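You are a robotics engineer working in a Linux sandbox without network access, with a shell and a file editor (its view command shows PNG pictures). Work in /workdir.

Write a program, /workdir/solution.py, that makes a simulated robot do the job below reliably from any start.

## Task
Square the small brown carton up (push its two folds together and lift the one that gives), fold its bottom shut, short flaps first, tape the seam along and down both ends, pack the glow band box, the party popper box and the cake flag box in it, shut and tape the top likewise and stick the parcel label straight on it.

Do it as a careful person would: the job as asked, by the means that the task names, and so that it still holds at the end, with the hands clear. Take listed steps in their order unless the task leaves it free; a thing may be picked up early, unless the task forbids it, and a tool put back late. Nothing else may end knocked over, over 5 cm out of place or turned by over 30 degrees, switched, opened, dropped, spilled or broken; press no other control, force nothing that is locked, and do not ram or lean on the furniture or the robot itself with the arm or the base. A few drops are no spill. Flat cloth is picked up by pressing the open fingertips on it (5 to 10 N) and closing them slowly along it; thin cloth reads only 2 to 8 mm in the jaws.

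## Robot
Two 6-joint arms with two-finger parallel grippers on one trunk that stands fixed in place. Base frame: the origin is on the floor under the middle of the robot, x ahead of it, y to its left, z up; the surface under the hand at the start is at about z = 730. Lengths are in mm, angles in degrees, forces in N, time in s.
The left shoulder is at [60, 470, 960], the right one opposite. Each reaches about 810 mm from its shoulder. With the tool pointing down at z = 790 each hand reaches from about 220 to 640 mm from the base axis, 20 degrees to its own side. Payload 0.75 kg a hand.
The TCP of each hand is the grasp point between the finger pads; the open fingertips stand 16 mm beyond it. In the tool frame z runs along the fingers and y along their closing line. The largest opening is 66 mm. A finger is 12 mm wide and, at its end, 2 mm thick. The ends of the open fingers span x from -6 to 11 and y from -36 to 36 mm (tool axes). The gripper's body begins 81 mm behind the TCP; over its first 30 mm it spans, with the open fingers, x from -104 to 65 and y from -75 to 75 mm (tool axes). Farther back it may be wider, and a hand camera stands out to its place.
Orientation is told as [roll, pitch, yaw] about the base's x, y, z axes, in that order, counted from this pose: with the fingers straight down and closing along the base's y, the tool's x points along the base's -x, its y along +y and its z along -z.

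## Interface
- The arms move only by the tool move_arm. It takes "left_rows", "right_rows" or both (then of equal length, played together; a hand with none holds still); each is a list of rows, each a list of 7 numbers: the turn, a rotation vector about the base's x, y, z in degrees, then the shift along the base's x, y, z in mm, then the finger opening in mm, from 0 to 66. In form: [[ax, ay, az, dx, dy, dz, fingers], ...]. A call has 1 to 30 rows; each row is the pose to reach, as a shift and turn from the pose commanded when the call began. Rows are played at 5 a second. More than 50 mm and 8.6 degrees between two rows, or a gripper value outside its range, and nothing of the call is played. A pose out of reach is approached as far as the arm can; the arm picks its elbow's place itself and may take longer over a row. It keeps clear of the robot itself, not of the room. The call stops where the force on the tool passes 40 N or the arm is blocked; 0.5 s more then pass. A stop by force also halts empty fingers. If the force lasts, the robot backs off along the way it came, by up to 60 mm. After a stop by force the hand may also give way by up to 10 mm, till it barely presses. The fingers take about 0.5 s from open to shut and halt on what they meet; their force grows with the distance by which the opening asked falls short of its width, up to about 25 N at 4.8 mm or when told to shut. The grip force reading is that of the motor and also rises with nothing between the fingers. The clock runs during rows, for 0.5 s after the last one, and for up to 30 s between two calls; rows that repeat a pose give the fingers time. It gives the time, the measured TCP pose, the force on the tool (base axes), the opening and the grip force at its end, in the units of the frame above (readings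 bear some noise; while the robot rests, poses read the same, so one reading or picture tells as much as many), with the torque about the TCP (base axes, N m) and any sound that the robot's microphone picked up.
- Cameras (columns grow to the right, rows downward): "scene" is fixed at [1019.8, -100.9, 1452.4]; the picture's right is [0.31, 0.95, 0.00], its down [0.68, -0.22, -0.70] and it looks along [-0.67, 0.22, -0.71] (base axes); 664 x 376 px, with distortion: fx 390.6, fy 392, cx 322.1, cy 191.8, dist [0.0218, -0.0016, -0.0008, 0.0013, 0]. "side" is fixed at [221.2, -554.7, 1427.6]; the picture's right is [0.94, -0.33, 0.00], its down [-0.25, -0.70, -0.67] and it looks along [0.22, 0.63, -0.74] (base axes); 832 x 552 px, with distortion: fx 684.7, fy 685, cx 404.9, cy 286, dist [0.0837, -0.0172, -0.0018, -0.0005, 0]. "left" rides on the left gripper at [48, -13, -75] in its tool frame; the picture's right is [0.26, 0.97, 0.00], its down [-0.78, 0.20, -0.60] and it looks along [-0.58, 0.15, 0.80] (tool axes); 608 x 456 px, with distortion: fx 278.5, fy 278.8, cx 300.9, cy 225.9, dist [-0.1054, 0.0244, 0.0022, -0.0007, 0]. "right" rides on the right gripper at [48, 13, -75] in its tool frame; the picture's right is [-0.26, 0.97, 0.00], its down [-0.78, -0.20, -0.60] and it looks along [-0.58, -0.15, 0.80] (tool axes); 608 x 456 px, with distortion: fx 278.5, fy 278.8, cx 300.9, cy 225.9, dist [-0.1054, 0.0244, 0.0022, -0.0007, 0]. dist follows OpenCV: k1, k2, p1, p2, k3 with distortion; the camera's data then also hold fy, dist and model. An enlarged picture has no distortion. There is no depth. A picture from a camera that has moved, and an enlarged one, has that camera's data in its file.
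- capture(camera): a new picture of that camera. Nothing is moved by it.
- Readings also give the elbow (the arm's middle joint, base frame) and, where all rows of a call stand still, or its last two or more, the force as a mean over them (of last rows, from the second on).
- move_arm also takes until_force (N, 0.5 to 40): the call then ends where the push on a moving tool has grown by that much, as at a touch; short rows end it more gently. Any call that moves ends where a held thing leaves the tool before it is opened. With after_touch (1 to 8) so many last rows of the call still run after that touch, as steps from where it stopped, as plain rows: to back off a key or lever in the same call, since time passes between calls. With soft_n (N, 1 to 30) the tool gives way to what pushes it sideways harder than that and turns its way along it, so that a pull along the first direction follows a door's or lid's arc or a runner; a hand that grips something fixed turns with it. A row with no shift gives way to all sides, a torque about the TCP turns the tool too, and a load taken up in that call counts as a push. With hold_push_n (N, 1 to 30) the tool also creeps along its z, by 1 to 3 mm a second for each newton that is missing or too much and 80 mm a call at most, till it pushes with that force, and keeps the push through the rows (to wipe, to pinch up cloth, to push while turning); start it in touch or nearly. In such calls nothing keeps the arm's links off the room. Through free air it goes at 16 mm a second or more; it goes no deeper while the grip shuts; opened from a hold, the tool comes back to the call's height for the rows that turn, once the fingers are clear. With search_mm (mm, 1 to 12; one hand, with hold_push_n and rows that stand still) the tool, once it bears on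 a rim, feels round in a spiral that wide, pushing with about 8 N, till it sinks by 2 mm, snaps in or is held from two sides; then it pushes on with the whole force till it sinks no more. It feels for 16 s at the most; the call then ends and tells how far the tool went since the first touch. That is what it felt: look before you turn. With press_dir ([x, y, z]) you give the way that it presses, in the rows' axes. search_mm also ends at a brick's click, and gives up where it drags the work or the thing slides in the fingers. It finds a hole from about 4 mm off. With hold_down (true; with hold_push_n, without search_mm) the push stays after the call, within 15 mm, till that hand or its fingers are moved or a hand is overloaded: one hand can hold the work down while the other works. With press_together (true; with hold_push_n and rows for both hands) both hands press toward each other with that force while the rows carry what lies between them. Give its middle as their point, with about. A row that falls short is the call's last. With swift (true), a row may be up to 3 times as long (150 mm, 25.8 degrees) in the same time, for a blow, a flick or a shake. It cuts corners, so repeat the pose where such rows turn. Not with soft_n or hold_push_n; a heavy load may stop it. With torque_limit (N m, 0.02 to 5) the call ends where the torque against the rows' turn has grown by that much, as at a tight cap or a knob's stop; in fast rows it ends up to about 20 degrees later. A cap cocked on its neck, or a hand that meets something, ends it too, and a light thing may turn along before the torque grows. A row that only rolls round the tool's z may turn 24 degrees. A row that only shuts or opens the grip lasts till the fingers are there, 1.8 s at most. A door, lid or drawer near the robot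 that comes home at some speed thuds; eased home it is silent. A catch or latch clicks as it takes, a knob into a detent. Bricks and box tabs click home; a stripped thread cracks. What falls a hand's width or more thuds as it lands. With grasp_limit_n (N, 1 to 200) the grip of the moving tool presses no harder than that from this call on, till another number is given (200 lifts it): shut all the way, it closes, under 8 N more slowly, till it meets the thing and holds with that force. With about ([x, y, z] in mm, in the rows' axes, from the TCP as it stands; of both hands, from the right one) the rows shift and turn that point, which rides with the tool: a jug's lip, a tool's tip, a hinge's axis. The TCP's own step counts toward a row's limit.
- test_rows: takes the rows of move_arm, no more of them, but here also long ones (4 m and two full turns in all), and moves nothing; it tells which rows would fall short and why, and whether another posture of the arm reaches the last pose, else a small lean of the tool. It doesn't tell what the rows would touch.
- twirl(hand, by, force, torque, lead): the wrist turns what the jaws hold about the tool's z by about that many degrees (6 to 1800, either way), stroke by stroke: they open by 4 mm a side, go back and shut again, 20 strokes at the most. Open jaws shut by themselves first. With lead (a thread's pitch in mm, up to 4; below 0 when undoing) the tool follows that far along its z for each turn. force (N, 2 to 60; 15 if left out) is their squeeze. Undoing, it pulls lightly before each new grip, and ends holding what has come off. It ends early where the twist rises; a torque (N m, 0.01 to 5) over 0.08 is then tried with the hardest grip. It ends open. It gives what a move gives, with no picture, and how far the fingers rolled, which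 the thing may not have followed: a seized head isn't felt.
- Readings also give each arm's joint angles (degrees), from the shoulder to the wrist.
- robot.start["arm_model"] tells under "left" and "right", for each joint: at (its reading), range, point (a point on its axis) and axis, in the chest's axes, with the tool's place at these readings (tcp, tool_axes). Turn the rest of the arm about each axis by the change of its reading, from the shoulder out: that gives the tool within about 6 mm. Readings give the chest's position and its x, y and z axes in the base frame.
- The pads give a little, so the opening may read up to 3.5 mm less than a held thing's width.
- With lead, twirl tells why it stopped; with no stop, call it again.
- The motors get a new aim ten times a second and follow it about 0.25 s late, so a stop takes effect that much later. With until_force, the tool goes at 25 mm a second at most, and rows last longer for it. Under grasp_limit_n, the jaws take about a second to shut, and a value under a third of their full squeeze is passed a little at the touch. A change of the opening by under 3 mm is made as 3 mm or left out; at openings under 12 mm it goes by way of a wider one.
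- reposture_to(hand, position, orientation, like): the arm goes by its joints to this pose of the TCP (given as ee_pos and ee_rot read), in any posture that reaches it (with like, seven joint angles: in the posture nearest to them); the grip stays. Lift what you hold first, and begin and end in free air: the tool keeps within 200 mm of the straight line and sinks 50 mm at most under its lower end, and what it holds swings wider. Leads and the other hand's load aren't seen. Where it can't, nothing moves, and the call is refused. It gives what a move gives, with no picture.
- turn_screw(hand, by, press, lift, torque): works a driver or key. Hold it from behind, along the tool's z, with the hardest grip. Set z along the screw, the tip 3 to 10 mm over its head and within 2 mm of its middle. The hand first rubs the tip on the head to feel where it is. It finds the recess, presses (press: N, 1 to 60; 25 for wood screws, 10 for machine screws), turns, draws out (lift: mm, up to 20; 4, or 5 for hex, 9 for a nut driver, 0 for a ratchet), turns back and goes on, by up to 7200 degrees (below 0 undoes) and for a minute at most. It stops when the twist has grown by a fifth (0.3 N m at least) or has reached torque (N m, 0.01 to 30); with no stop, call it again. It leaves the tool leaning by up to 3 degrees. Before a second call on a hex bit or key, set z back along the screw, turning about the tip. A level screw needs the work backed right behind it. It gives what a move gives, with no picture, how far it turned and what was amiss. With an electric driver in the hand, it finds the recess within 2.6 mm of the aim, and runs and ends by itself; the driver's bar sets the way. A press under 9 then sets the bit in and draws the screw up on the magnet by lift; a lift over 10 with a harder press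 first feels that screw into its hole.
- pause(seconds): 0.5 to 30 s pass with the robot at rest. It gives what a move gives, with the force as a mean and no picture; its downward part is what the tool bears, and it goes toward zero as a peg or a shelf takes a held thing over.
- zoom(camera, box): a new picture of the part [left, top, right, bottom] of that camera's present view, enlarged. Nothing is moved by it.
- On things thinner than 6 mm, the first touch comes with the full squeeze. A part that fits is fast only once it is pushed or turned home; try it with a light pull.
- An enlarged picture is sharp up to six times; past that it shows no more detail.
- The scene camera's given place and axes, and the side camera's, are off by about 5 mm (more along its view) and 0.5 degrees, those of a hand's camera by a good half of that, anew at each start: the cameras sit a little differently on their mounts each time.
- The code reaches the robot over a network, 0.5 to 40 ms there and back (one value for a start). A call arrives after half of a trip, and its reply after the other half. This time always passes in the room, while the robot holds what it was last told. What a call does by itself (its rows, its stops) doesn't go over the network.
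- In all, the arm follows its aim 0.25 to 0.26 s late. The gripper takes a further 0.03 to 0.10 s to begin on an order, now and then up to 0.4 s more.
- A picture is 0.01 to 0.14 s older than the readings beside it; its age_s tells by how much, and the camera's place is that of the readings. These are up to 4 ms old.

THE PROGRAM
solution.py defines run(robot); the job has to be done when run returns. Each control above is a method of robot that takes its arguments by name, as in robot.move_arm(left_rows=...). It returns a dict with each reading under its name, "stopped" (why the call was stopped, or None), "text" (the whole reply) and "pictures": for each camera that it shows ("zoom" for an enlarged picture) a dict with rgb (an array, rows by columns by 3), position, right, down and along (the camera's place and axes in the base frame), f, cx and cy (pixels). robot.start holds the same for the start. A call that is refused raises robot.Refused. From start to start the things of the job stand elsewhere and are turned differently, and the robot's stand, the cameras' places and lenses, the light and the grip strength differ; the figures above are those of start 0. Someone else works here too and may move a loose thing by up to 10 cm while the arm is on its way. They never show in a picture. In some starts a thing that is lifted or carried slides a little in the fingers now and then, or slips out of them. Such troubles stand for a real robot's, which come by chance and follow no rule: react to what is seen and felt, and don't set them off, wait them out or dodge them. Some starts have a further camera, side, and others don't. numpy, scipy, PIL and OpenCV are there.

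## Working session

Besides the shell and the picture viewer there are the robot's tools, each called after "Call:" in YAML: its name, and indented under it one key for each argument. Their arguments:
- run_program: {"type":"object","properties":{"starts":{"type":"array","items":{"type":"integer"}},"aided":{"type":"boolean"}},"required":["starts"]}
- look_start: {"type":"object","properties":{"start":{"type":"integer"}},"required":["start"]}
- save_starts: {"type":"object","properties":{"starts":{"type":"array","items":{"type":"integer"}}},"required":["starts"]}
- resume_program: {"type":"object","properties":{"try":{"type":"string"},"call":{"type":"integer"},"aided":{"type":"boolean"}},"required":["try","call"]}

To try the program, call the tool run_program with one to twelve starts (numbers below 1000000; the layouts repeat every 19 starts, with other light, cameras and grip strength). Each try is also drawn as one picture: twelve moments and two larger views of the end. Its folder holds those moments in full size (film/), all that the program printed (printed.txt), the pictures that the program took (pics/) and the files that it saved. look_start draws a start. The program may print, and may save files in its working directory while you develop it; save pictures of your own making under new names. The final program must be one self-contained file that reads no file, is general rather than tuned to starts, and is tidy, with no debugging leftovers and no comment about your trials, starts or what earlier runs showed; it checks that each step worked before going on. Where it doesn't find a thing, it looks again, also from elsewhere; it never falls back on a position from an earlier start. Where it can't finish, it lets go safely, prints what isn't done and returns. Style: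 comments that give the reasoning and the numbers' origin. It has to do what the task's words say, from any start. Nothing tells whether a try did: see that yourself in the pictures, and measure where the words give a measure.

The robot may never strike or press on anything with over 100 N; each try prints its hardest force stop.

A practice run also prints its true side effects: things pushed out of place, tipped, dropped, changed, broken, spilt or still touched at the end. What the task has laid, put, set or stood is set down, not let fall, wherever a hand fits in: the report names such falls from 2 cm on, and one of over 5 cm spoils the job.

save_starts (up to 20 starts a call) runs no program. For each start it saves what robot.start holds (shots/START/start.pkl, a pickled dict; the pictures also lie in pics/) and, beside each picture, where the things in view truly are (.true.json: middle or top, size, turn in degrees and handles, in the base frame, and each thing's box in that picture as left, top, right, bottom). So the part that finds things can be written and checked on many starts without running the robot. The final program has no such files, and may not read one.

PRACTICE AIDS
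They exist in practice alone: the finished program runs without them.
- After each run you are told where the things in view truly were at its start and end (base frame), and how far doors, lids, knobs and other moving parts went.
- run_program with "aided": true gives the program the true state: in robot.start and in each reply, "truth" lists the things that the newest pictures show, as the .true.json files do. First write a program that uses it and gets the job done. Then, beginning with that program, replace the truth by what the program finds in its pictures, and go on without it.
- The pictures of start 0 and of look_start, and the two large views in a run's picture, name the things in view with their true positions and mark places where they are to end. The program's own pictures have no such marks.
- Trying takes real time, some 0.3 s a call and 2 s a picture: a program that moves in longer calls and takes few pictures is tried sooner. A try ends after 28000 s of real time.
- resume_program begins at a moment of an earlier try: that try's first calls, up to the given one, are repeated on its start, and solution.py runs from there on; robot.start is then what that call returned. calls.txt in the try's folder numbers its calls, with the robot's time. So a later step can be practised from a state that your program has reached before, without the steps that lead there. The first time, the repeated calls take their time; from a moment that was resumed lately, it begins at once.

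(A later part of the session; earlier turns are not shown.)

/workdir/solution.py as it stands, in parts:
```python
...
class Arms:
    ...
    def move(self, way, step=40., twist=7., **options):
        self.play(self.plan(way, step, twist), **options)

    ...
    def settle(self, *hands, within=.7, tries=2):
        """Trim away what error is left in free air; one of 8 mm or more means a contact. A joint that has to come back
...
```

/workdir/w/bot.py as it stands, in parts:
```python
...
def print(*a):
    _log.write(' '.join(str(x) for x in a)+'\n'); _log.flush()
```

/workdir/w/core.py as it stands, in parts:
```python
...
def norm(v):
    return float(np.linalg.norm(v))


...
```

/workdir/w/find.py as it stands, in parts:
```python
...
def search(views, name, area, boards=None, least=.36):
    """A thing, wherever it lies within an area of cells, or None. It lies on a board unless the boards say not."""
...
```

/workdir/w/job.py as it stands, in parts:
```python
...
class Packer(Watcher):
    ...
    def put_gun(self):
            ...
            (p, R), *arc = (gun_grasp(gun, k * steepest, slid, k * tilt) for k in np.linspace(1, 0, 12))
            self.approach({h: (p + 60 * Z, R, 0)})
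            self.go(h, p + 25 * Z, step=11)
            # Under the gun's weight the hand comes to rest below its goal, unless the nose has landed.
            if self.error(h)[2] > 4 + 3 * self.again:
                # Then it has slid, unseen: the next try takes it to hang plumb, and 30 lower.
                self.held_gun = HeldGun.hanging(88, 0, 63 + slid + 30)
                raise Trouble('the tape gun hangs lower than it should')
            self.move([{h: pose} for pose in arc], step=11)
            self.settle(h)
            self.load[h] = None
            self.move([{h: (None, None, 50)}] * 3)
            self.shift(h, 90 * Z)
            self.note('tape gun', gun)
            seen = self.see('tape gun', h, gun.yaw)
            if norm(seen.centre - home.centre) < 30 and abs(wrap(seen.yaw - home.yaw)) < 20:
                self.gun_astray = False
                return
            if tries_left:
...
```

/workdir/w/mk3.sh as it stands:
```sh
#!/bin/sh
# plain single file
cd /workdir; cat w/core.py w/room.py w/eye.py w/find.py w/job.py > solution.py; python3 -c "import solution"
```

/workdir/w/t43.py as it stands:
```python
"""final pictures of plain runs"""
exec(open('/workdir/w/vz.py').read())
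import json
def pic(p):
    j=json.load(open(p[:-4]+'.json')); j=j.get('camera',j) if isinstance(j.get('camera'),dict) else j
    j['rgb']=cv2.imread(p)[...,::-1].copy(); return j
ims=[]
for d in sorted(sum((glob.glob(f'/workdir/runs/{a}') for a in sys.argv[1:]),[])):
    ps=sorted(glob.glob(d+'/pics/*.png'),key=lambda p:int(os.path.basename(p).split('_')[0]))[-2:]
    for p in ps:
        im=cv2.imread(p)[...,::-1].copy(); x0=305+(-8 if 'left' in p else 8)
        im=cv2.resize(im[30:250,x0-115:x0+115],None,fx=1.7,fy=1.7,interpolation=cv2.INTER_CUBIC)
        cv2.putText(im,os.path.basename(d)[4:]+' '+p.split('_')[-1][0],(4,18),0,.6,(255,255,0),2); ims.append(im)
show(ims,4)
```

```bash
cd /workdir && cmp solution.py w/bak/solution_119.py && echo "plain file unchanged"; cat w/t49.py; awk '$1>=590 && $1<=745 {printf "%s:%s%s ", $1, $2, substr($4,1,1); if (NF>4) {for(i=5;i<=NF;i++) printf "%s ", $i}}' runs/120_start1023/calls.txt; echo; ls runs/120_start1023/pics | sort -n | tail -62 | tr '\n' ' '; python3 w/t43.py '120_*'
```

```text
plain file unchanged
exec(open('/workdir/w/vz.py').read())
ims=[]
for a in sys.argv[1:]:
    d,ks=a.split(':'); d=glob.glob(f'/workdir/runs/{d}')[0]
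    for k in ks.split(','):
        p=glob.glob(f'{d}/pics/{int(k):03d}_*.png')[0]; im=cv2.imread(p)[...,::-1].copy()
        im=cv2.resize(im[10:290,160:450],None,fx=1.35,fy=1.35,interpolation=cv2.INTER_CUBIC)
        cv2.putText(im,os.path.basename(d)[9:]+' '+os.path.basename(p)[:-4],(4,18),0,.6,(255,255,0),2); ims.append(im)
show(ims,4)
590:1086.4m 591:1087.4m 592:1093.6m 593:1095.5m 594:1100.9m 595:1101.6m 596:1101.6c 597:1101.6c 598:1108.7m 599:1110.1m 600:1110.1c 601:1110.1c 602:1111.4m 603:1112.3m 604:1114.8m 605:1116.8m 606:1122.3m 607:1123.0m 608:1123.0c 609:1123.0c 610:1125.6m 611:1125.6c 612:1125.7c 613:1129.4m 614:1131.9m 615:1132.6m 616:1132.6c 617:1134.9m 618:1134.9c 619:1136.9m 620:1138.0m 621:1139.1m 622:1141.8m 623:1146.5m 624:1148.7m 625:1149.6m 626:1151.1m 627:1157.7m 628:1164.2m 629:1165.3m 630:1169.0m 631:1169.8m 632:1169.8c 633:1169.8c 634:1174.1m 635:1175.2m 636:1176.3m 637:1179.4m 638:1184.0m 639:1186.9m 640:1186.9c 641:1186.9c 642:1192.3m 643:1193.8m 644:1196.8m 645:1197.9m 646:1201.2m 647:1202.3m 648:1207.1m 649:1213.6m 650:1220.2m 651:1221.5m 652:1222.8m 653:1228.1m 654:1229.2m 655:1230.3m 656:1233.6m 657:1235.5m 658:1236.2r 659:1242.8m 660:1249.3m 661:1250.0m 662:1254.0m 663:1254.7m 664:1254.7c 665:1254.7c 666:1261.4m 667:1268.0m 668:1274.5m 669:1275.4m 670:1276.7m 671:1278.1m 672:1283.4m 673:1284.5m 674:1285.6m 675:1287.4m 676:1290.7m 677:1294.0m 678:1297.0m 679:1297.7r 680:1298.5r 681:1299.2m 682:1299.2c 683:1299.2c 684:1301.8m 685:1301.8c 686:1301.8c 687:1305.6m 688:1308.1m 689:1308.8m 690:1308.8c 691:1311.2m 692:1311.2c 693:1313.2m 694:1314.3m 695:1315.7m 696:1318.2m 697:1322.9m 698:1325.0m 699:1325.9m 700:1327.5m 701:1334.0m 702:1340.5m 703:1341.7m 704:1345.4m 705:1346.1m 706:1346.1c 707:1346.1c 708:1350.7m 709:1351.8m 710:1352.9m 711:1356.2m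 712:1360.8m 713:1363.7m 714:1363.7c 715:1363.7c 716:1369.4m 717:1371.0m 718:1371.8m 719:1372.5m 720:1375.4m 721:1376.5m 722:1379.8m 723:1381.0m 724:1382.5m 725:1383.2m 726:1383.2c 727:1383.2c 728:1389.9m 729:1396.5m 730:1403.0m 731:1403.9m 732:1405.3m 733:1406.6m 734:1411.9m 735:1413.0m 736:1414.1m 737:1416.3m 738:1417.4m 739:1419.3m 740:1420.0m 741:1420.0c 742:1421.9m 743:1422.8m 744:1425.4m 745:1426.1m 
685_right.json 685_right.png 693_left.json 693_left.png 694_right.json 694_right.png 718_left.json 718_left.png 719_right.json 719_right.png 736_left.json 736_left.png 737_right.json 737_right.png 739_left.json 739_left.png 740_right.json 740_right.png 744_right.json 744_right.png 746_right.json 746_right.png 761_left.json 761_left.png 762_right.json 762_right.png 769_left.json 769_left.png 770_right.json 770_right.png 781_left.json 781_left.png 782_right.json 782_right.png 797_right.json 797_right.png 802_left.json 802_left.png 803_right.json 803_right.png 806_left.json 806_left.png 808_left.json 808_left.png 809_right.json 809_right.png 816_left.json 816_left.png 817_right.json 817_right.png 820_left.json 820_left.png 828_left.json 828_left.png 830_left.json 830_left.png 831_right.json 831_right.png 846_left.json 846_left.png 847_right.json 847_right.png 
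```

View /workdir/w/m1.png

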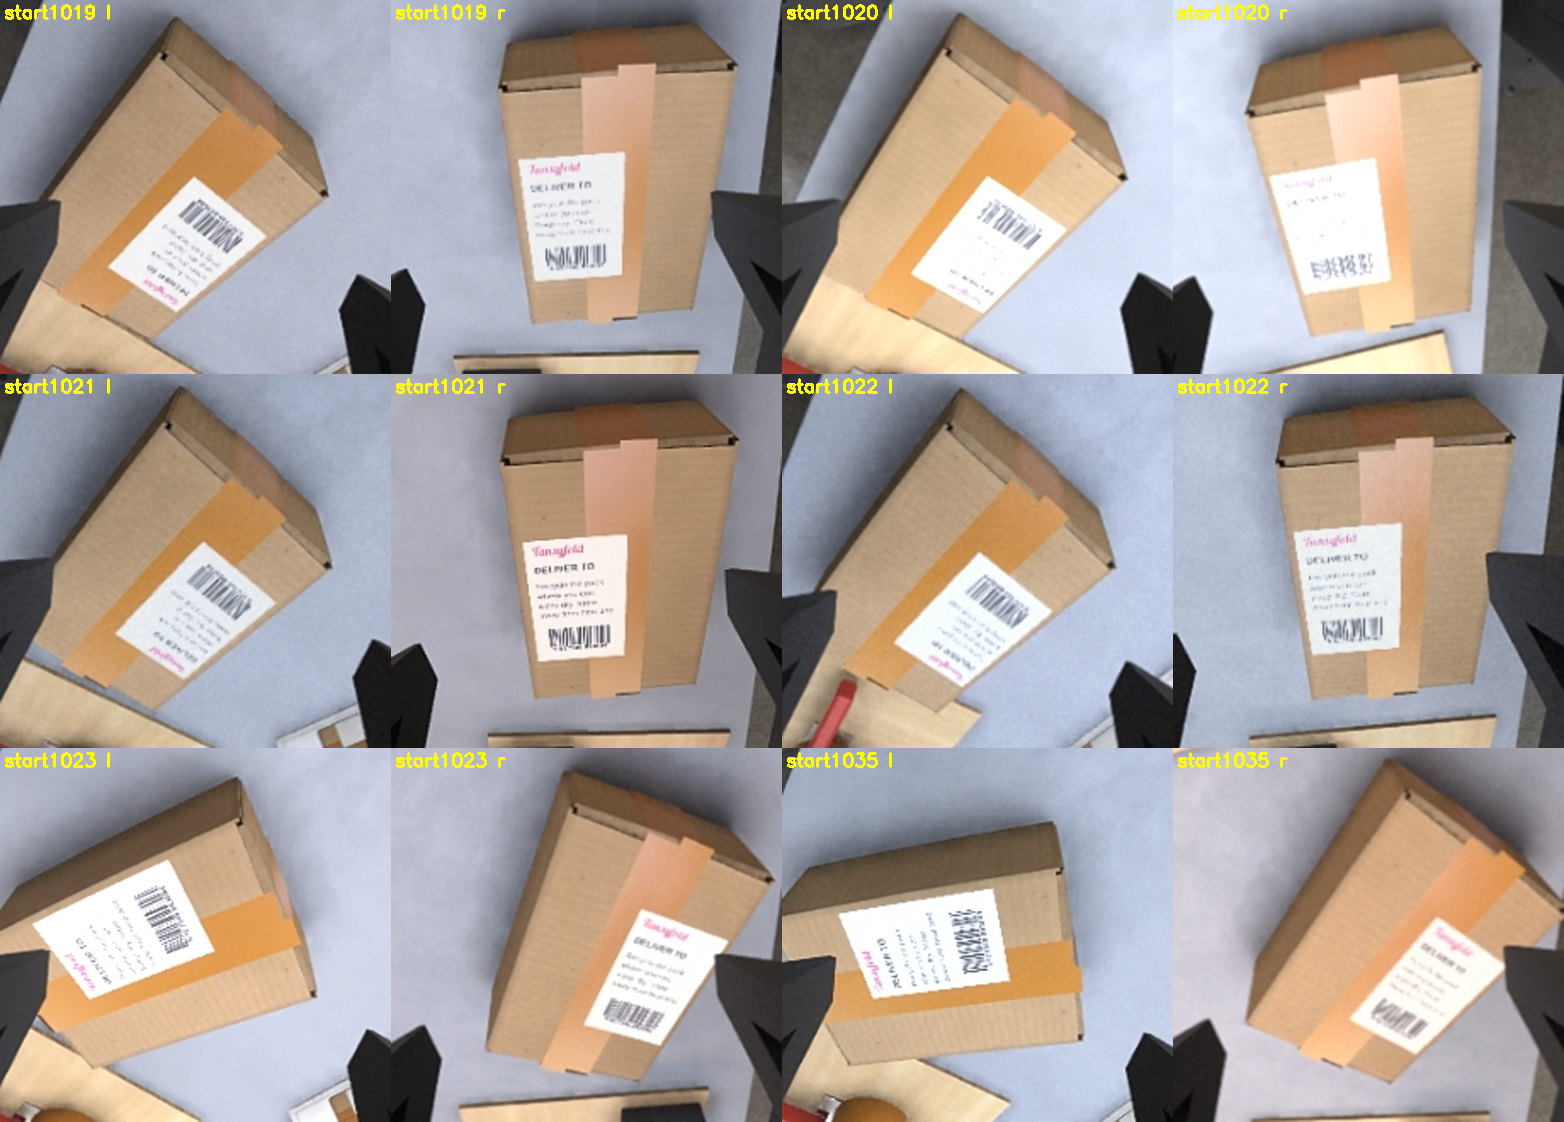

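```bash
cd /workdir && python3 - <<'EOF'
import glob,re,os,numpy as np
rows=[]
for d in sorted(glob.glob('runs/109_*')+glob.glob('runs/114_*')):
    L=open(d+'/trace.txt').read().split('\n')
    for i,l in enumerate(L[:-4]):
        if ' put_gun:' in l and ' settle:' in L[i+1]:
            def ef(l):
                m=re.search(r' r p=\[[^\]]*\] e=\[([^\]]*)\] F=\[([^\]]*)\]',l); return [np.array(eval(g)) for g in m.groups()]
            j=i+1
            while ' settle:' in L[j+1]: j+=1
            (e0,F0),(e1,F1),(e2,F2)=ef(l),ef(L[j]),ef(L[j+1])
            rows.append(np.r_[e0,np.linalg.norm(F0),e1,np.linalg.norm(F1),e2])
r=np.array(rows); np.set_printoptions(precision=1,suppress=True,linewidth=150)
print(len(r),'after arc: e xyz,|F| ; after settle: e xyz,|F| ; after opening e')
for n,f in (('mean',np.mean),('min',np.min),('max',np.max)): print(n,f(r,axis=0))
# largest force readings per place in the code
big={}
for d in sorted(glob.glob('runs/114_*')):
    for l in open(d+'/trace.txt'):
        m=re.match(r'#\d+ (\S+)',l)
        for F in re.findall(r'F=\[([^\]]*)\]',l):
            big.setdefault(m.group(1),[]).append(np.linalg.norm(eval(F)))
print(sorted(((round(max(v)),k) for k,v in big.items()),reverse=True)[:14])
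EOF
```

```text
24 after arc: e xyz,|F| ; after settle: e xyz,|F| ; after opening e
mean [ 1.8 -1.4  0.7  7.7  0.1  0.1  0.3 10.3 -1.5  0.9 -1.2]
min [-0.2 -3.6 -1.2  3.  -3.7 -1.9 -1.4  2.2 -8.  -1.  -8. ]
max [ 4.3  1.2  4.8 21.1  4.   2.7  4.4 28.   2.2  3.6  0.3]
[(32, 'push_open:1767'), (31, 'roll:1798'), (30, 'shut:1959'), (28, 'tape_half:2071'), (28, 'shut:1977'), (28, 'settle:392'), (26, 'strip:2147'), (26, 'shut:1976'), (26, 'push_open:1771'), (26, 'pinch_folds:1726'), (24, 'travel:647'), (24, 'spread:2167'), (24, 'set_upright:1844'), (23, 'shut:1979')]
```

```bash
cd /workdir && python3 - <<'EOF'
s=open('w/job.py').read()
old="""            self.move([{h: pose} for pose in arc], step=11)
            self.settle(h)
"""
assert s.count(old)==1
open('w/job.py','w').write(s.replace(old,"""            self.move([{h: pose} for pose in arc], step=11)
"""))
EOF
w/mk3.sh; awk 'length>120' solution.py; diff solution.py w/bak/solution_119.py; cp solution.py w/bak/solution_121.py; cp w/job.py w/bak/job_121.py
```

```text
2065a2066
>             self.settle(h)
```

Call:
run_program:
  starts: [1024,1025,1026,1027,1028,1042]

```text
start 1024: the program ran to its end; ended at 1241 s after 635 calls; force stops 0; side effects: none; picture: runs/121_start1024/film.png
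truly, at the start (base frame, mm): small brown carton middle [315.0, 88.0, 732.0], turned -94.0 degrees; glow band box middle [354.0, -222.0, 757.0], turned -3.0 degrees; small brown carton inside top [271.0, 92.0, 808.0], turned -94.0 degrees; party popper box middle [369.0, 359.0, 760.0], turned -84.0 degrees; cake flag box middle [284.0, 349.0, 755.0], turned -84.0 degrees; parcel label middle [483.0, 371.0, 814.0], turned -84.0 degrees; small brown carton back wall middle [304.0, -61.0, 741.0], turned to 178.0 degrees (shut 90.0, open 0.0); small brown carton back bottom flap middle [215.0, -55.0, 741.0], turned to 0.0 degrees (shut 90.0, open 0.0); small brown carton left wall middle [318.0, 123.0, 738.0], turned to 2.0 degrees (shut 90.0, open 0.0); small brown carton front bottom flap middle [227.0, 95.0, 732.0], turned to 0.0 degrees (shut 90.0, open 0.0); label feeder middle [509.0, 374.0, 776.0], turned -84.0 degrees; small brown carton left bottom flap middle [233.0, 130.0, 738.0], turned to 0.0 degrees (shut 90.0, open 0.0); small brown carton right wall middle [301.0, -97.0, 734.0], turned to 2.0 degrees (shut 90.0, open 0.0); order board middle [409.0, 363.0, 734.0], turned -84.0 degrees; small brown carton back top flap middle [392.0, -68.0, 741.0], turned to 0.0 degrees (shut 90.0, open 0.0); small brown carton front top flap middle [404.0, 81.0, 732.0], turned to 0.0 degrees (shut 90.0, open 0.0)
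truly, at the end (base frame, mm): small brown carton middle [427.0, -6.0, 782.0], turned -97.0 degrees; glow band box middle [302.0, 5.0, 755.0], turned -95.0 degrees; small brown carton inside top [351.0, 4.0, 738.0], turned -97.0 degrees; party popper box middle [369.0, -55.0, 758.0], turned 84.0 degrees; cake flag box middle [379.0, 58.0, 753.0], turned 82.0 degrees; parcel label middle [380.0, -2.0, 835.0], turned 173.0 degrees; small brown carton left top flap middle [362.0, 74.0, 829.0], turned to 90.0 degrees (shut 90.0, open 0.0); small brown carton right top flap middle [339.0, -72.0, 829.0], turned to 90.0 degrees (shut 90.0, open 0.0); small brown carton back top flap middle [312.0, 3.0, 833.0], turned to 90.3 degrees (shut 90.0, open 0.0); small brown carton front top flap middle [389.0, -1.0, 833.0], turned to 90.3 degrees (shut 90.0, open 0.0); small brown carton left wall middle [365.0, 112.0, 782.0], turned to 87.4 degrees (shut 90.0, open 0.0); small brown carton right wall middle [336.0, -110.0, 782.0], turned to 87.4 degrees (shut 90.0, open 0.0); small brown carton back wall middle [274.0, 8.0, 782.0], turned to 92.6 degrees (shut 90.0, open 0.0); small brown carton left bottom flap middle [362.0, 74.0, 735.0], turned to 89.7 degrees (shut 90.0, open 0.0); red tape gun middle [412.0, -345.0, 768.0], turned -4.0 degrees; small brown carton back bottom flap middle [312.0, 3.0, 732.0], turned to 90.0 degrees (shut 90.0, open 0.0)
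truly, parts that move: small brown carton back wall turns from 90 (shut) to 0 (open) degrees: 178 at the start, 45 to 178 on the way, 92.6 at the end; small brown carton back bottom flap turns from 90 (shut) to 0 (open) degrees: 0 at the start, 0 to 90.3 on the way, 90 at the end; small brown carton left wall turns from 90 (shut) to 0 (open) degrees: 2 at the start, 2 to 135 on the way, 87.4 at the end; small brown carton front bottom flap turns from 90 (shut) to 0 (open) degrees: 0 at the start, 0 to 90.3 on the way, 90 at the end; small brown carton left bottom flap turns from 90 (shut) to 0 (open) degrees: 0 at the start, 0 to 128.8 on the way, 89.7 at the end; small brown carton right wall turns from 90 (shut) to 0 (open) degrees: 2 at the start, 2 to 135 on the way, 87.4 at the end; small brown carton back top flap turns from 90 (shut) to 0 (open) degrees: 0 at the start, -23.2 to 90.3 on the way, 90.3 at the end; small brown carton front top flap turns from 90 (shut) to 0 (open) degrees: 0 at the start, -22.9 to 90.3 on the way, 90.3 at the end
The parcel is packed, taped and labelled.

start 1025: the program ran to its end; ended at 1305 s after 688 calls; force stops 0; side effects: none; picture: runs/121_start1025/film.png
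truly, at the start (base frame, mm): small brown carton middle [449.0, 129.0, 732.0], turned -92.0 degrees; glow band box middle [372.0, -264.0, 757.0], turned 0.0 degrees; small brown carton inside top [404.0, 131.0, 808.0], turned -92.0 degrees; party popper box middle [440.0, 364.0, 760.0], turned -80.0 degrees; cake flag box middle [356.0, 350.0, 755.0], turned -80.0 degrees; parcel label middle [554.0, 383.0, 814.0], turned -80.0 degrees; small brown carton back bottom flap middle [354.0, -17.0, 741.0], turned to 0.0 degrees (shut 90.0, open 0.0); small brown carton right bottom flap middle [356.0, -52.0, 734.0], turned to -0.0 degrees (shut 90.0, open 0.0); small brown carton back wall middle [443.0, -21.0, 741.0], turned to 178.0 degrees (shut 90.0, open 0.0); small brown carton right wall middle [441.0, -56.0, 734.0], turned to 2.0 degrees (shut 90.0, open 0.0); small brown carton front bottom flap middle [360.0, 133.0, 732.0], turned to 0.0 degrees (shut 90.0, open 0.0); order board middle [480.0, 371.0, 734.0], turned -80.0 degrees; small brown carton left bottom flap middle [366.0, 168.0, 738.0], turned to 0.0 degrees (shut 90.0, open 0.0); label feeder middle [579.0, 387.0, 776.0], turned -80.0 degrees; small brown carton left wall middle [450.0, 164.0, 738.0], turned to 2.0 degrees (shut 90.0, open 0.0); small brown carton back top flap middle [531.0, -24.0, 741.0], turned to 0.0 degrees (shut 90.0, open 0.0)
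truly, at the end (base frame, mm): small brown carton middle [428.0, -1.0, 782.0], turned -96.0 degrees; glow band box middle [306.0, 12.0, 755.0], turned -97.0 degrees; small brown carton inside top [352.0, 7.0, 738.0], turned -96.0 degrees; party popper box middle [370.0, -52.0, 758.0], turned 85.0 degrees; cake flag box middle [379.0, 60.0, 753.0], turned 84.0 degrees; parcel label middle [385.0, 3.0, 835.0], turned 175.0 degrees; small brown carton right top flap middle [342.0, -69.0, 829.0], turned to 90.0 degrees (shut 90.0, open 0.0); small brown carton left top flap middle [361.0, 77.0, 829.0], turned to 90.0 degrees (shut 90.0, open 0.0); small brown carton back top flap middle [313.0, 5.0, 833.0], turned to 90.2 degrees (shut 90.0, open 0.0); small brown carton front top flap middle [390.0, 3.0, 833.0], turned to 90.3 degrees (shut 90.0, open 0.0); small brown carton right wall middle [340.0, -107.0, 782.0], turned to 87.4 degrees (shut 90.0, open 0.0); small brown carton left wall middle [363.0, 115.0, 782.0], turned to 87.4 degrees (shut 90.0, open 0.0); small brown carton back wall middle [275.0, 9.0, 782.0], turned to 92.6 degrees (shut 90.0, open 0.0); small brown carton left bottom flap middle [361.0, 77.0, 735.0], turned to 89.7 degrees (shut 90.0, open 0.0); small brown carton back bottom flap middle [313.0, 5.0, 732.0], turned to 90.0 degrees (shut 90.0, open 0.0); small brown carton front bottom flap middle [390.0, 3.0, 732.0], turned to 90.0 degrees (shut 90.0, open 0.0)
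truly, parts that move: small brown carton back bottom flap turns from 90 (shut) to 0 (open) degrees: 0 at the start, 0 to 90.3 on the way, 90 at the end; small brown carton right bottom flap turns from 90 (shut) to 0 (open) degrees: -0 at the start, -0 to 124.3 on the way, 89.7 at the end; small brown carton back wall turns from 90 (shut) to 0 (open) degrees: 178 at the start, 45 to 178 on the way, 92.6 at the end; small brown carton right wall turns from 90 (shut) to 0 (open) degrees: 2 at the start, 2 to 135 on the way, 87.4 at the end; small brown carton front bottom flap turns from 90 (shut) to 0 (open) degrees: 0 at the start, 0 to 90.3 on the way, 90 at the end; small brown carton left bottom flap turns from 90 (shut) to 0 (open) degrees: 0 at the start, 0 to 130.2 on the way, 89.7 at the end; small brown carton left wall turns from 90 (shut) to 0 (open) degrees: 2 at the start, 2 to 135 on the way, 87.4 at the end; small brown carton back top flap turns from 90 (shut) to 0 (open) degrees: 0 at the start, -24 to 90.3 on the way, 90.2 at the end
The parcel is packed, taped and labelled.

start 1026: the program ran to its end; ended at 1217 s after 634 calls; force stops 0; side effects: none; picture: runs/121_start1026/film.png
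truly, at the start (base frame, mm): small brown carton middle [415.0, 80.0, 732.0], turned -111.0 degrees; glow band box middle [407.0, -246.0, 757.0], turned -5.0 degrees; small brown carton inside top [373.0, 96.0, 808.0], turned -111.0 degrees; party popper box middle [438.0, 362.0, 760.0], turned -93.0 degrees; cake flag box middle [353.0, 366.0, 755.0], turned -93.0 degrees; parcel label middle [553.0, 355.0, 814.0], turned -93.0 degrees; small brown carton back bottom flap middle [278.0, -28.0, 741.0], turned to 0.0 degrees (shut 90.0, open 0.0); small brown carton back wall middle [361.0, -60.0, 741.0], turned to 178.0 degrees (shut 90.0, open 0.0); small brown carton front bottom flap middle [332.0, 112.0, 732.0], turned to 0.0 degrees (shut 90.0, open 0.0); order board middle [478.0, 360.0, 734.0], turned -93.0 degrees; label feeder middle [579.0, 354.0, 776.0], turned -93.0 degrees; small brown carton left bottom flap middle [348.0, 143.0, 738.0], turned to 0.0 degrees (shut 90.0, open 0.0); small brown carton back top flap middle [444.0, -92.0, 741.0], turned to 0.0 degrees (shut 90.0, open 0.0); small brown carton left wall middle [428.0, 112.0, 738.0], turned to 2.0 degrees (shut 90.0, open 0.0); small brown carton front top flap middle [498.0, 48.0, 732.0], turned to 0.0 degrees (shut 90.0, open 0.0); small brown carton left top flap middle [507.0, 82.0, 738.0], turned to 0.0 degrees (shut 90.0, open 0.0)
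truly, at the end (base frame, mm): small brown carton middle [426.0, 2.0, 782.0], turned -96.0 degrees; glow band box middle [308.0, 12.0, 755.0], turned -97.0 degrees; small brown carton inside top [350.0, 10.0, 738.0], turned -96.0 degrees; party popper box middle [370.0, -47.0, 758.0], turned 85.0 degrees; cake flag box middle [379.0, 66.0, 753.0], turned 84.0 degrees; parcel label middle [381.0, 2.0, 835.0], turned 174.0 degrees; small brown carton right top flap middle [340.0, -66.0, 829.0], turned to 90.0 degrees (shut 90.0, open 0.0); small brown carton left top flap middle [359.0, 80.0, 829.0], turned to 90.0 degrees (shut 90.0, open 0.0); small brown carton front top flap middle [388.0, 6.0, 833.0], turned to 90.3 degrees (shut 90.0, open 0.0); small brown carton back top flap middle [311.0, 8.0, 833.0], turned to 90.3 degrees (shut 90.0, open 0.0); small brown carton right wall middle [338.0, -105.0, 782.0], turned to 87.5 degrees (shut 90.0, open 0.0); small brown carton left wall middle [362.0, 118.0, 782.0], turned to 87.5 degrees (shut 90.0, open 0.0); small brown carton back wall middle [273.0, 12.0, 782.0], turned to 92.5 degrees (shut 90.0, open 0.0); small brown carton left bottom flap middle [359.0, 80.0, 735.0], turned to 89.7 degrees (shut 90.0, open 0.0); small brown carton front bottom flap middle [388.0, 6.0, 732.0], turned to 90.0 degrees (shut 90.0, open 0.0); small brown carton back bottom flap middle [311.0, 8.0, 732.0], turned to 90.0 degrees (shut 90.0, open 0.0)
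truly, parts that move: small brown carton back bottom flap turns from 90 (shut) to 0 (open) degrees: 0 at the start, -1.2 to 90.3 on the way, 90 at the end; small brown carton back wall turns from 90 (shut) to 0 (open) degrees: 178 at the start, 45 to 178 on the way, 92.5 at the end; small brown carton front bottom flap turns from 90 (shut) to 0 (open) degrees: 0 at the start, -1 to 90.3 on the way, 90 at the end; small brown carton left bottom flap turns from 90 (shut) to 0 (open) degrees: 0 at the start, 0 to 127.4 on the way, 89.7 at the end; small brown carton back top flap turns from 90 (shut) to 0 (open) degrees: 0 at the start, -22.7 to 90.3 on the way, 90.3 at the end; small brown carton left wall turns from 90 (shut) to 0 (open) degrees: 2 at the start, 2 to 135 on the way, 87.5 at the end; small brown carton front top flap turns from 90 (shut) to 0 (open) degrees: 0 at the start, -23.8 to 90.3 on the way, 90.3 at the end; small brown carton left top flap turns from 90 (shut) to 0 (open) degrees: 0 at the start, 0 to 119.5 on the way, 90 at the end
The parcel is packed, taped and labelled.

start 1027: the program ran to its end; ended at 1298 s after 695 calls; force stops 1, the hardest at 44 N; side effects: none; picture: runs/121_start1027/film.png
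truly, at the start (base frame, mm): small brown carton middle [430.0, 105.0, 732.0], turned -90.0 degrees; glow band box middle [433.0, -273.0, 757.0], turned -9.0 degrees; small brown carton inside top [385.0, 105.0, 808.0], turned -90.0 degrees; party popper box middle [421.0, 354.0, 760.0], turned -88.0 degrees; cake flag box middle [336.0, 351.0, 755.0], turned -88.0 degrees; parcel label middle [536.0, 359.0, 814.0], turned -88.0 degrees; order board middle [461.0, 356.0, 734.0], turned -88.0 degrees; label feeder middle [562.0, 359.0, 776.0], turned -88.0 degrees; small brown carton back bottom flap middle [341.0, -45.0, 741.0], turned to 0.0 degrees (shut 90.0, open 0.0); small brown carton back wall middle [430.0, -45.0, 741.0], turned to 178.0 degrees (shut 90.0, open 0.0); yellow birthday t-shirt middle [400.0, 619.0, 758.0], its own corners (two of the hem, then the upper outer ends) [[337.0, 637.0, 732.0], [366.0, 550.0, 732.0], [396.0, 523.0, 731.0], [356.0, 701.0, 731.0]], the middle of its top edge [500.0, 598.0, 732.0], 20% lying open; small brown carton back top flap middle [519.0, -45.0, 741.0], turned to 0.0 degrees (shut 90.0, open 0.0); small brown carton right top flap middle [515.0, -80.0, 734.0], turned to -0.0 degrees (shut 90.0, open 0.0); small brown carton front bottom flap middle [341.0, 105.0, 732.0], turned to 0.0 degrees (shut 90.0, open 0.0); small brown carton left bottom flap middle [345.0, 140.0, 738.0], turned to 0.0 degrees (shut 90.0, open 0.0); small brown carton left wall middle [430.0, 140.0, 738.0], turned to 2.0 degrees (shut 90.0, open 0.0)
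truly, at the end (base frame, mm): small brown carton middle [434.0, -1.0, 782.0], turned -96.0 degrees; glow band box middle [312.0, 8.0, 755.0], turned -91.0 degrees; small brown carton inside top [357.0, 7.0, 738.0], turned -96.0 degrees; party popper box middle [376.0, -50.0, 758.0], turned 85.0 degrees; cake flag box middle [385.0, 62.0, 753.0], turned 84.0 degrees; parcel label middle [390.0, 0.0, 835.0], turned 174.0 degrees; small brown carton left top flap middle [365.0, 78.0, 829.0], turned to 90.0 degrees (shut 90.0, open 0.0); small brown carton right top flap middle [348.0, -69.0, 829.0], turned to 90.0 degrees (shut 90.0, open 0.0); small brown carton back top flap middle [318.0, 7.0, 833.0], turned to 90.3 degrees (shut 90.0, open 0.0); small brown carton front top flap middle [396.0, 3.0, 833.0], turned to 90.3 degrees (shut 90.0, open 0.0); small brown carton left wall middle [368.0, 116.0, 782.0], turned to 88.5 degrees (shut 90.0, open 0.0); small brown carton right wall middle [345.0, -107.0, 782.0], turned to 88.5 degrees (shut 90.0, open 0.0); small brown carton back wall middle [280.0, 11.0, 782.0], turned to 91.5 degrees (shut 90.0, open 0.0); small brown carton left bottom flap middle [365.0, 78.0, 735.0], turned to 89.7 degrees (shut 90.0, open 0.0); small brown carton back bottom flap middle [318.0, 7.0, 732.0], turned to 90.0 degrees (shut 90.0, open 0.0); small brown carton front bottom flap middle [396.0, 3.0, 732.0], turned to 90.0 degrees (shut 90.0, open 0.0)
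truly, parts that move: small brown carton back bottom flap turns from 90 (shut) to 0 (open) degrees: 0 at the start, 0 to 90.3 on the way, 90 at the end; small brown carton back wall turns from 90 (shut) to 0 (open) degrees: 178 at the start, 45 to 178 on the way, 91.5 at the end; small brown carton back top flap turns from 90 (shut) to 0 (open) degrees: 0 at the start, -22.3 to 90.3 on the way, 90.3 at the end; small brown carton right top flap turns from 90 (shut) to 0 (open) degrees: -0 at the start, -0.6 to 120.9 on the way, 90 at the end; small brown carton front bottom flap turns from 90 (shut) to 0 (open) degrees: 0 at the start, 0 to 90.3 on the way, 90 at the end; small brown carton left bottom flap turns from 90 (shut) to 0 (open) degrees: 0 at the start, 0 to 124.7 on the way, 89.7 at the end; small brown carton left wall turns from 90 (shut) to 0 (open) degrees: 2 at the start, 2 to 135 on the way, 88.5 at the end; small brown carton left top flap turns from 90 (shut) to 0 (open) degrees: 0 at the start, 0 to 121.1 on the way, 90 at the end
Trouble with squaring the carton: stopped in row 6 (left hand): the force on the tool passed its limit at 44 N (the readings are from after the stop); the commanded pose is now the measured one
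The parcel is packed, taped and labelled.

start 1028: the program ran to its end; ended at 1200 s after 642 calls; force stops 0; side effects: none; picture: runs/121_start1028/film.png
truly, at the start (base frame, mm): small brown carton middle [414.0, 100.0, 732.0], turned -99.0 degrees; glow band box middle [548.0, -313.0, 757.0], turned -98.0 degrees; small brown carton inside top [370.0, 107.0, 808.0], turned -99.0 degrees; party popper box middle [390.0, 376.0, 760.0], turned -92.0 degrees; cake flag box middle [305.0, 378.0, 755.0], turned -92.0 degrees; parcel label middle [505.0, 373.0, 814.0], turned -92.0 degrees; small brown carton back bottom flap middle [304.0, -34.0, 741.0], turned to 0.0 degrees (shut 90.0, open 0.0); order board middle [430.0, 375.0, 734.0], turned -92.0 degrees; small brown carton back wall middle [391.0, -48.0, 741.0], turned to 178.0 degrees (shut 90.0, open 0.0); label feeder middle [531.0, 372.0, 776.0], turned -92.0 degrees; small brown carton front bottom flap middle [327.0, 114.0, 732.0], turned to 0.0 degrees (shut 90.0, open 0.0); small brown carton left bottom flap middle [336.0, 148.0, 738.0], turned to 0.0 degrees (shut 90.0, open 0.0); small brown carton left wall middle [420.0, 135.0, 738.0], turned to 2.0 degrees (shut 90.0, open 0.0); small brown carton back top flap middle [479.0, -61.0, 741.0], turned to 0.0 degrees (shut 90.0, open 0.0); small brown carton front top flap middle [502.0, 87.0, 732.0], turned to 0.0 degrees (shut 90.0, open 0.0); small brown carton left top flap middle [504.0, 122.0, 738.0], turned to 0.0 degrees (shut 90.0, open 0.0)
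truly, at the end (base frame, mm): small brown carton middle [429.0, 2.0, 782.0], turned -96.0 degrees; glow band box middle [301.0, 12.0, 755.0], turned 88.0 degrees; small brown carton inside top [353.0, 10.0, 738.0], turned -96.0 degrees; party popper box middle [372.0, -46.0, 758.0], turned 84.0 degrees; cake flag box middle [378.0, 66.0, 753.0], turned 86.0 degrees; parcel label middle [388.0, 5.0, 835.0], turned 175.0 degrees; small brown carton right top flap middle [345.0, -66.0, 829.0], turned to 90.0 degrees (shut 90.0, open 0.0); small brown carton left top flap middle [361.0, 81.0, 829.0], turned to 90.0 degrees (shut 90.0, open 0.0); small brown carton back top flap middle [314.0, 9.0, 833.0], turned to 90.3 degrees (shut 90.0, open 0.0); small brown carton front top flap middle [391.0, 6.0, 833.0], turned to 90.3 degrees (shut 90.0, open 0.0); small brown carton right wall middle [342.0, -104.0, 782.0], turned to 88.3 degrees (shut 90.0, open 0.0); small brown carton left wall middle [364.0, 119.0, 782.0], turned to 88.3 degrees (shut 90.0, open 0.0); small brown carton back wall middle [276.0, 13.0, 782.0], turned to 91.7 degrees (shut 90.0, open 0.0); small brown carton left bottom flap middle [361.0, 81.0, 735.0], turned to 89.7 degrees (shut 90.0, open 0.0); small brown carton back bottom flap middle [314.0, 9.0, 732.0], turned to 90.0 degrees (shut 90.0, open 0.0); small brown carton front bottom flap middle [391.0, 6.0, 732.0], turned to 90.0 degrees (shut 90.0, open 0.0)
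truly, parts that move: small brown carton back bottom flap turns from 90 (shut) to 0 (open) degrees: 0 at the start, 0 to 90.3 on the way, 90 at the end; small brown carton back wall turns from 90 (shut) to 0 (open) degrees: 178 at the start, 45 to 178 on the way, 91.7 at the end; small brown carton front bottom flap turns from 90 (shut) to 0 (open) degrees: 0 at the start, 0 to 90.3 on the way, 90 at the end; small brown carton left bottom flap turns from 90 (shut) to 0 (open) degrees: 0 at the start, 0 to 130.2 on the way, 89.7 at the end; small brown carton left wall turns from 90 (shut) to 0 (open) degrees: 2 at the start, 2 to 135 on the way, 88.3 at the end; small brown carton back top flap turns from 90 (shut) to 0 (open) degrees: 0 at the start, -23 to 90.3 on the way, 90.3 at the end; small brown carton front top flap turns from 90 (shut) to 0 (open) degrees: 0 at the start, -24.1 to 90.3 on the way, 90.3 at the end; small brown carton left top flap turns from 90 (shut) to 0 (open) degrees: 0 at the start, -0.3 to 124.1 on the way, 90 at the end
The parcel is packed, taped and labelled.

start 1042: the program ran to its end; ended at 1274 s after 659 calls; force stops 0; side effects: none; picture: runs/121_start1042/film.png
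truly, at the start (base frame, mm): small brown carton middle [379.0, 49.0, 732.0], turned -92.0 degrees; glow band box middle [347.0, -260.0, 757.0], turned -5.0 degrees; small brown carton inside top [334.0, 50.0, 808.0], turned -92.0 degrees; party popper box middle [469.0, 315.0, 760.0], turned 84.0 degrees; cake flag box middle [553.0, 306.0, 755.0], turned 84.0 degrees; parcel label middle [355.0, 327.0, 814.0], turned 84.0 degrees; label feeder middle [329.0, 329.0, 776.0], turned 84.0 degrees; order board middle [429.0, 319.0, 734.0], turned 84.0 degrees; small brown carton back bottom flap middle [285.0, -98.0, 741.0], turned to 0.0 degrees (shut 90.0, open 0.0); small brown carton left wall middle [380.0, 84.0, 738.0], turned to 2.0 degrees (shut 90.0, open 0.0); small brown carton back wall middle [374.0, -101.0, 741.0], turned to 178.0 degrees (shut 90.0, open 0.0); small brown carton left top flap middle [465.0, 81.0, 738.0], turned to 0.0 degrees (shut 90.0, open 0.0); small brown carton front bottom flap middle [290.0, 51.0, 732.0], turned to 0.0 degrees (shut 90.0, open 0.0); small brown carton left bottom flap middle [295.0, 86.0, 738.0], turned to 0.0 degrees (shut 90.0, open 0.0); small brown carton front top flap middle [468.0, 46.0, 732.0], turned to 0.0 degrees (shut 90.0, open 0.0); small brown carton back top flap middle [463.0, -104.0, 741.0], turned to 0.0 degrees (shut 90.0, open 0.0)
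truly, at the end (base frame, mm): small brown carton middle [440.0, -51.0, 782.0], turned -121.0 degrees; glow band box middle [332.0, 9.0, 755.0], turned -117.0 degrees; small brown carton inside top [374.0, -11.0, 738.0], turned -121.0 degrees; party popper box middle [366.0, -72.0, 758.0], turned -121.0 degrees; cake flag box middle [422.0, 27.0, 753.0], turned -121.0 degrees; parcel label middle [346.0, 6.0, 835.0], turned 149.0 degrees; small brown carton right top flap middle [333.0, -76.0, 829.0], turned to 90.0 degrees (shut 90.0, open 0.0); small brown carton left top flap middle [412.0, 48.0, 829.0], turned to 90.0 degrees (shut 90.0, open 0.0); small brown carton back top flap middle [338.0, 4.0, 833.0], turned to 90.3 degrees (shut 90.0, open 0.0); small brown carton front top flap middle [407.0, -31.0, 833.0], turned to 90.3 degrees (shut 90.0, open 0.0); small brown carton right wall middle [314.0, -109.0, 782.0], turned to 87.7 degrees (shut 90.0, open 0.0); small brown carton back wall middle [305.0, 23.0, 782.0], turned to 92.3 degrees (shut 90.0, open 0.0); small brown carton left wall middle [430.0, 82.0, 782.0], turned to 87.7 degrees (shut 90.0, open 0.0); label feeder middle [329.0, 329.0, 776.0], turned 84.0 degrees; small brown carton left bottom flap middle [412.0, 48.0, 735.0], turned to 89.7 degrees (shut 90.0, open 0.0); small brown carton back bottom flap middle [338.0, 4.0, 732.0], turned to 90.0 degrees (shut 90.0, open 0.0)
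truly, parts that move: small brown carton back bottom flap turns from 90 (shut) to 0 (open) degrees: 0 at the start, 0 to 90.3 on the way, 90 at the end; small brown carton left wall turns from 90 (shut) to 0 (open) degrees: 2 at the start, 2 to 134.9 on the way, 87.7 at the end; small brown carton back wall turns from 90 (shut) to 0 (open) degrees: 178 at the start, 45.1 to 178 on the way, 92.3 at the end; small brown carton left top flap turns from 90 (shut) to 0 (open) degrees: 0 at the start, -0.6 to 119.7 on the way, 90 at the end; small brown carton front bottom flap turns from 90 (shut) to 0 (open) degrees: 0 at the start, 0 to 90.3 on the way, 90 at the end; small brown carton left bottom flap turns from 90 (shut) to 0 (open) degrees: 0 at the start, 0 to 128.4 on the way, 89.7 at the end; small brown carton front top flap turns from 90 (shut) to 0 (open) degrees: 0 at the start, -22.7 to 90.3 on the way, 90.3 at the end; small brown carton back top flap turns from 90 (shut) to 0 (open) degrees: 0 at the start, -21.7 to 90.3 on the way, 90.3 at the end
The parcel is packed, taped and labelled.
```

```bash
cd /workdir && cmp solution.py w/bak/solution_121.py && echo "plain file unchanged"; awk '$1>=44 && $1<=150 {printf "%s:%.1f%s ", $1, $2-t, substr($4,1,1)} {t=$2}' runs/121_start1027/calls.txt; echo; grep -E "push_open|pinch_folds|drag" runs/119_start71/trace.txt | cut -c1-100; python3 w/t43.py '121_*'
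```

```text
plain file unchanged
44:2.1m 45:2.2m 46:19.2m 47:0.7m 48:0.1c 49:0.0c 50:6.5m 51:0.0c 52:0.0c 53:1.7m 54:0.9m 55:0.7m 56:0.8m 57:2.1m 58:1.3m 59:1.9m 60:2.1m 61:2.6m 62:1.7m 63:3.4m 64:3.3m 65:2.2m 66:0.7r 67:0.8r 68:0.7m 69:0.0c 70:0.1c 71:1.6m 72:0.7m 73:0.0c 74:0.1c 75:6.8m 76:0.0c 77:0.1c 78:1.8m 79:2.1m 80:1.9m 81:2.8m 82:0.7m 83:0.1c 84:0.0c 85:3.1m 86:0.0c 87:0.1c 88:1.6m 89:1.0m 90:0.8m 91:0.7m 92:2.2m 93:1.4m 94:2.5m 95:1.4m 96:1.8m 97:2.0m 98:2.5m 99:2.0m 100:1.9m 101:1.6m 102:4.1m 103:3.4m 104:5.1m 105:5.6m 106:2.2m 107:0.7m 108:0.0c 109:0.0c 110:4.4m 111:1.9r 112:1.9r 113:2.3m 114:0.0c 115:0.1c 116:1.1m 117:1.2m 118:1.1m 119:1.4m 120:0.7m 121:0.7m 122:5.2m 123:3.6m 124:1.1m 125:6.6m 126:1.9r 127:1.9r 128:2.9m 129:0.8m 130:0.0c 131:0.0c 132:7.1m 133:0.0c 134:0.1c 135:1.2m 136:1.2m 137:1.2m 138:5.6m 139:2.9m 140:4.6m 141:0.7m 142:0.0c 143:0.1c 144:5.2m 145:0.1c 146:0.0c 147:2.0m 148:1.2m 149:1.1m 150:2.6m 
#53 drag:1706 l p=[378,140,753] e=[3.2,-0.8,4.4] F=[0,2,12] w=50.2 r p=[323,-102,757] e=[1.9,1.8,4.2
#54 drag:1708 l p=[347,171,754] e=[4.9,-3.4,4.6] F=[6,-8,-2] w=50.2 r p=[369,-74,758] e=[0.5,0.3,4.6
#55 drag:1710 l p=[343,175,805] e=[0.9,0.8,0.3] F=[-1,2,-7] w=50.0 r p=[368,-75,806] e=[0.2,-0.5,-2.
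#63 pinch_folds:1739 l p=[339,240,763] e=[2.6,-0.6,1.6] F=[1,-1,4] w=50.0 r p=[376,-163,761] e=[-0.8
#64 pinch_folds:1742 l p=[338,241,747] e=[1.4,0.4,0.5] F=[-6,3,6] w=50.0 r p=[377,-162,747] e=[0.1,0
#65 pinch_folds:1742 l p=[339,241,746] e=[2.4,0.2,2.3] F=[-7,7,13] w=49.4 r p=[377,-162,747] e=[0.5,
#66 pinch_folds:1742 l p=[339,240,746] e=[2.7,0.2,3.3] F=[-9,8,15] w=48.9 r p=[377,-162,747] e=[0.5,
#67 pinch_folds:1751 l p=[338,241,747] e=[1.6,0.4,1.3] F=[3,-2,-5] w=50.0 r p=[376,-144,748] e=[0.9,
#68 pinch_folds:1753 l p=[337,239,747] e=[0.9,-1,1.9] F=[-2,10,-2] w=50.0 r p=[375,-139,749] e=[-0.1
#69 pinch_folds:1751 l p=[340,240,747] e=[3.9,-0.4,1.3] F=[3,-2,2] w=50.0 r p=[375,-142,749] e=[0.3,
#70 pinch_folds:1753 l p=[339,240,747] e=[2.5,-0.3,1.5] F=[1,8,-4] w=50.0 r p=[375,-138,751] e=[0.5,
#71 pinch_folds:1758 l p=[339,239,747] e=[2.6,-1.4,1.9] F=[-0,11,-3] w=50.0 r p=[373,-137,768] e=[-1
#72 push_open:1783 l p=[340,233,747] e=[3.5,0.4,-0.2] F=[-8,18,4] w=50.0 r p=[373,-138,792] e=[-1.2,
#73 push_open:1783 l p=[342,194,746] e=[1.2,0.9,-1] F=[-7,13,7] w=50.0 r p=[372,-149,845] e=[-3.3,-1
#74 push_open:1783 l p=[347,155,747] e=[2.1,-0.4,0.1] F=[0,3,4] w=50.0 r p=[374,-135,884] e=[-0.1,-0
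#75 push_open:1783 l p=[347,148,745] e=[2,-1.5,0.2] F=[2,1,3] w=50.0 r p=[369,-90,897] e=[-0.5,1.8,3
#76 push_open:1787 r p=[367,-63,895] e=[0.7,-2.8,6.5] F=[-6,-10,19] w=50.2 
#77 push_open:1788 l p=[349,124,915] e=[1.2,2.9,-0.9] F=[-6,8,-2] w=50.0 
#78 push_open:1789 l p=[346,152,890] e=[0.6,1.6,4.9] F=[5,-4,10] w=49.7 r p=[366,-48,900] e=[0.3,0,-
#79 push_open:1791 l p=[341,191,855] e=[-0.1,0.9,-1] F=[6,-6,-1] w=50.0 r p=[371,-98,941] e=[0.2,0.4
#80 push_open:1792 l p=[353,82,960] e=[0.9,2.9,-0.5] F=[0,0,-6] w=50.0 
```

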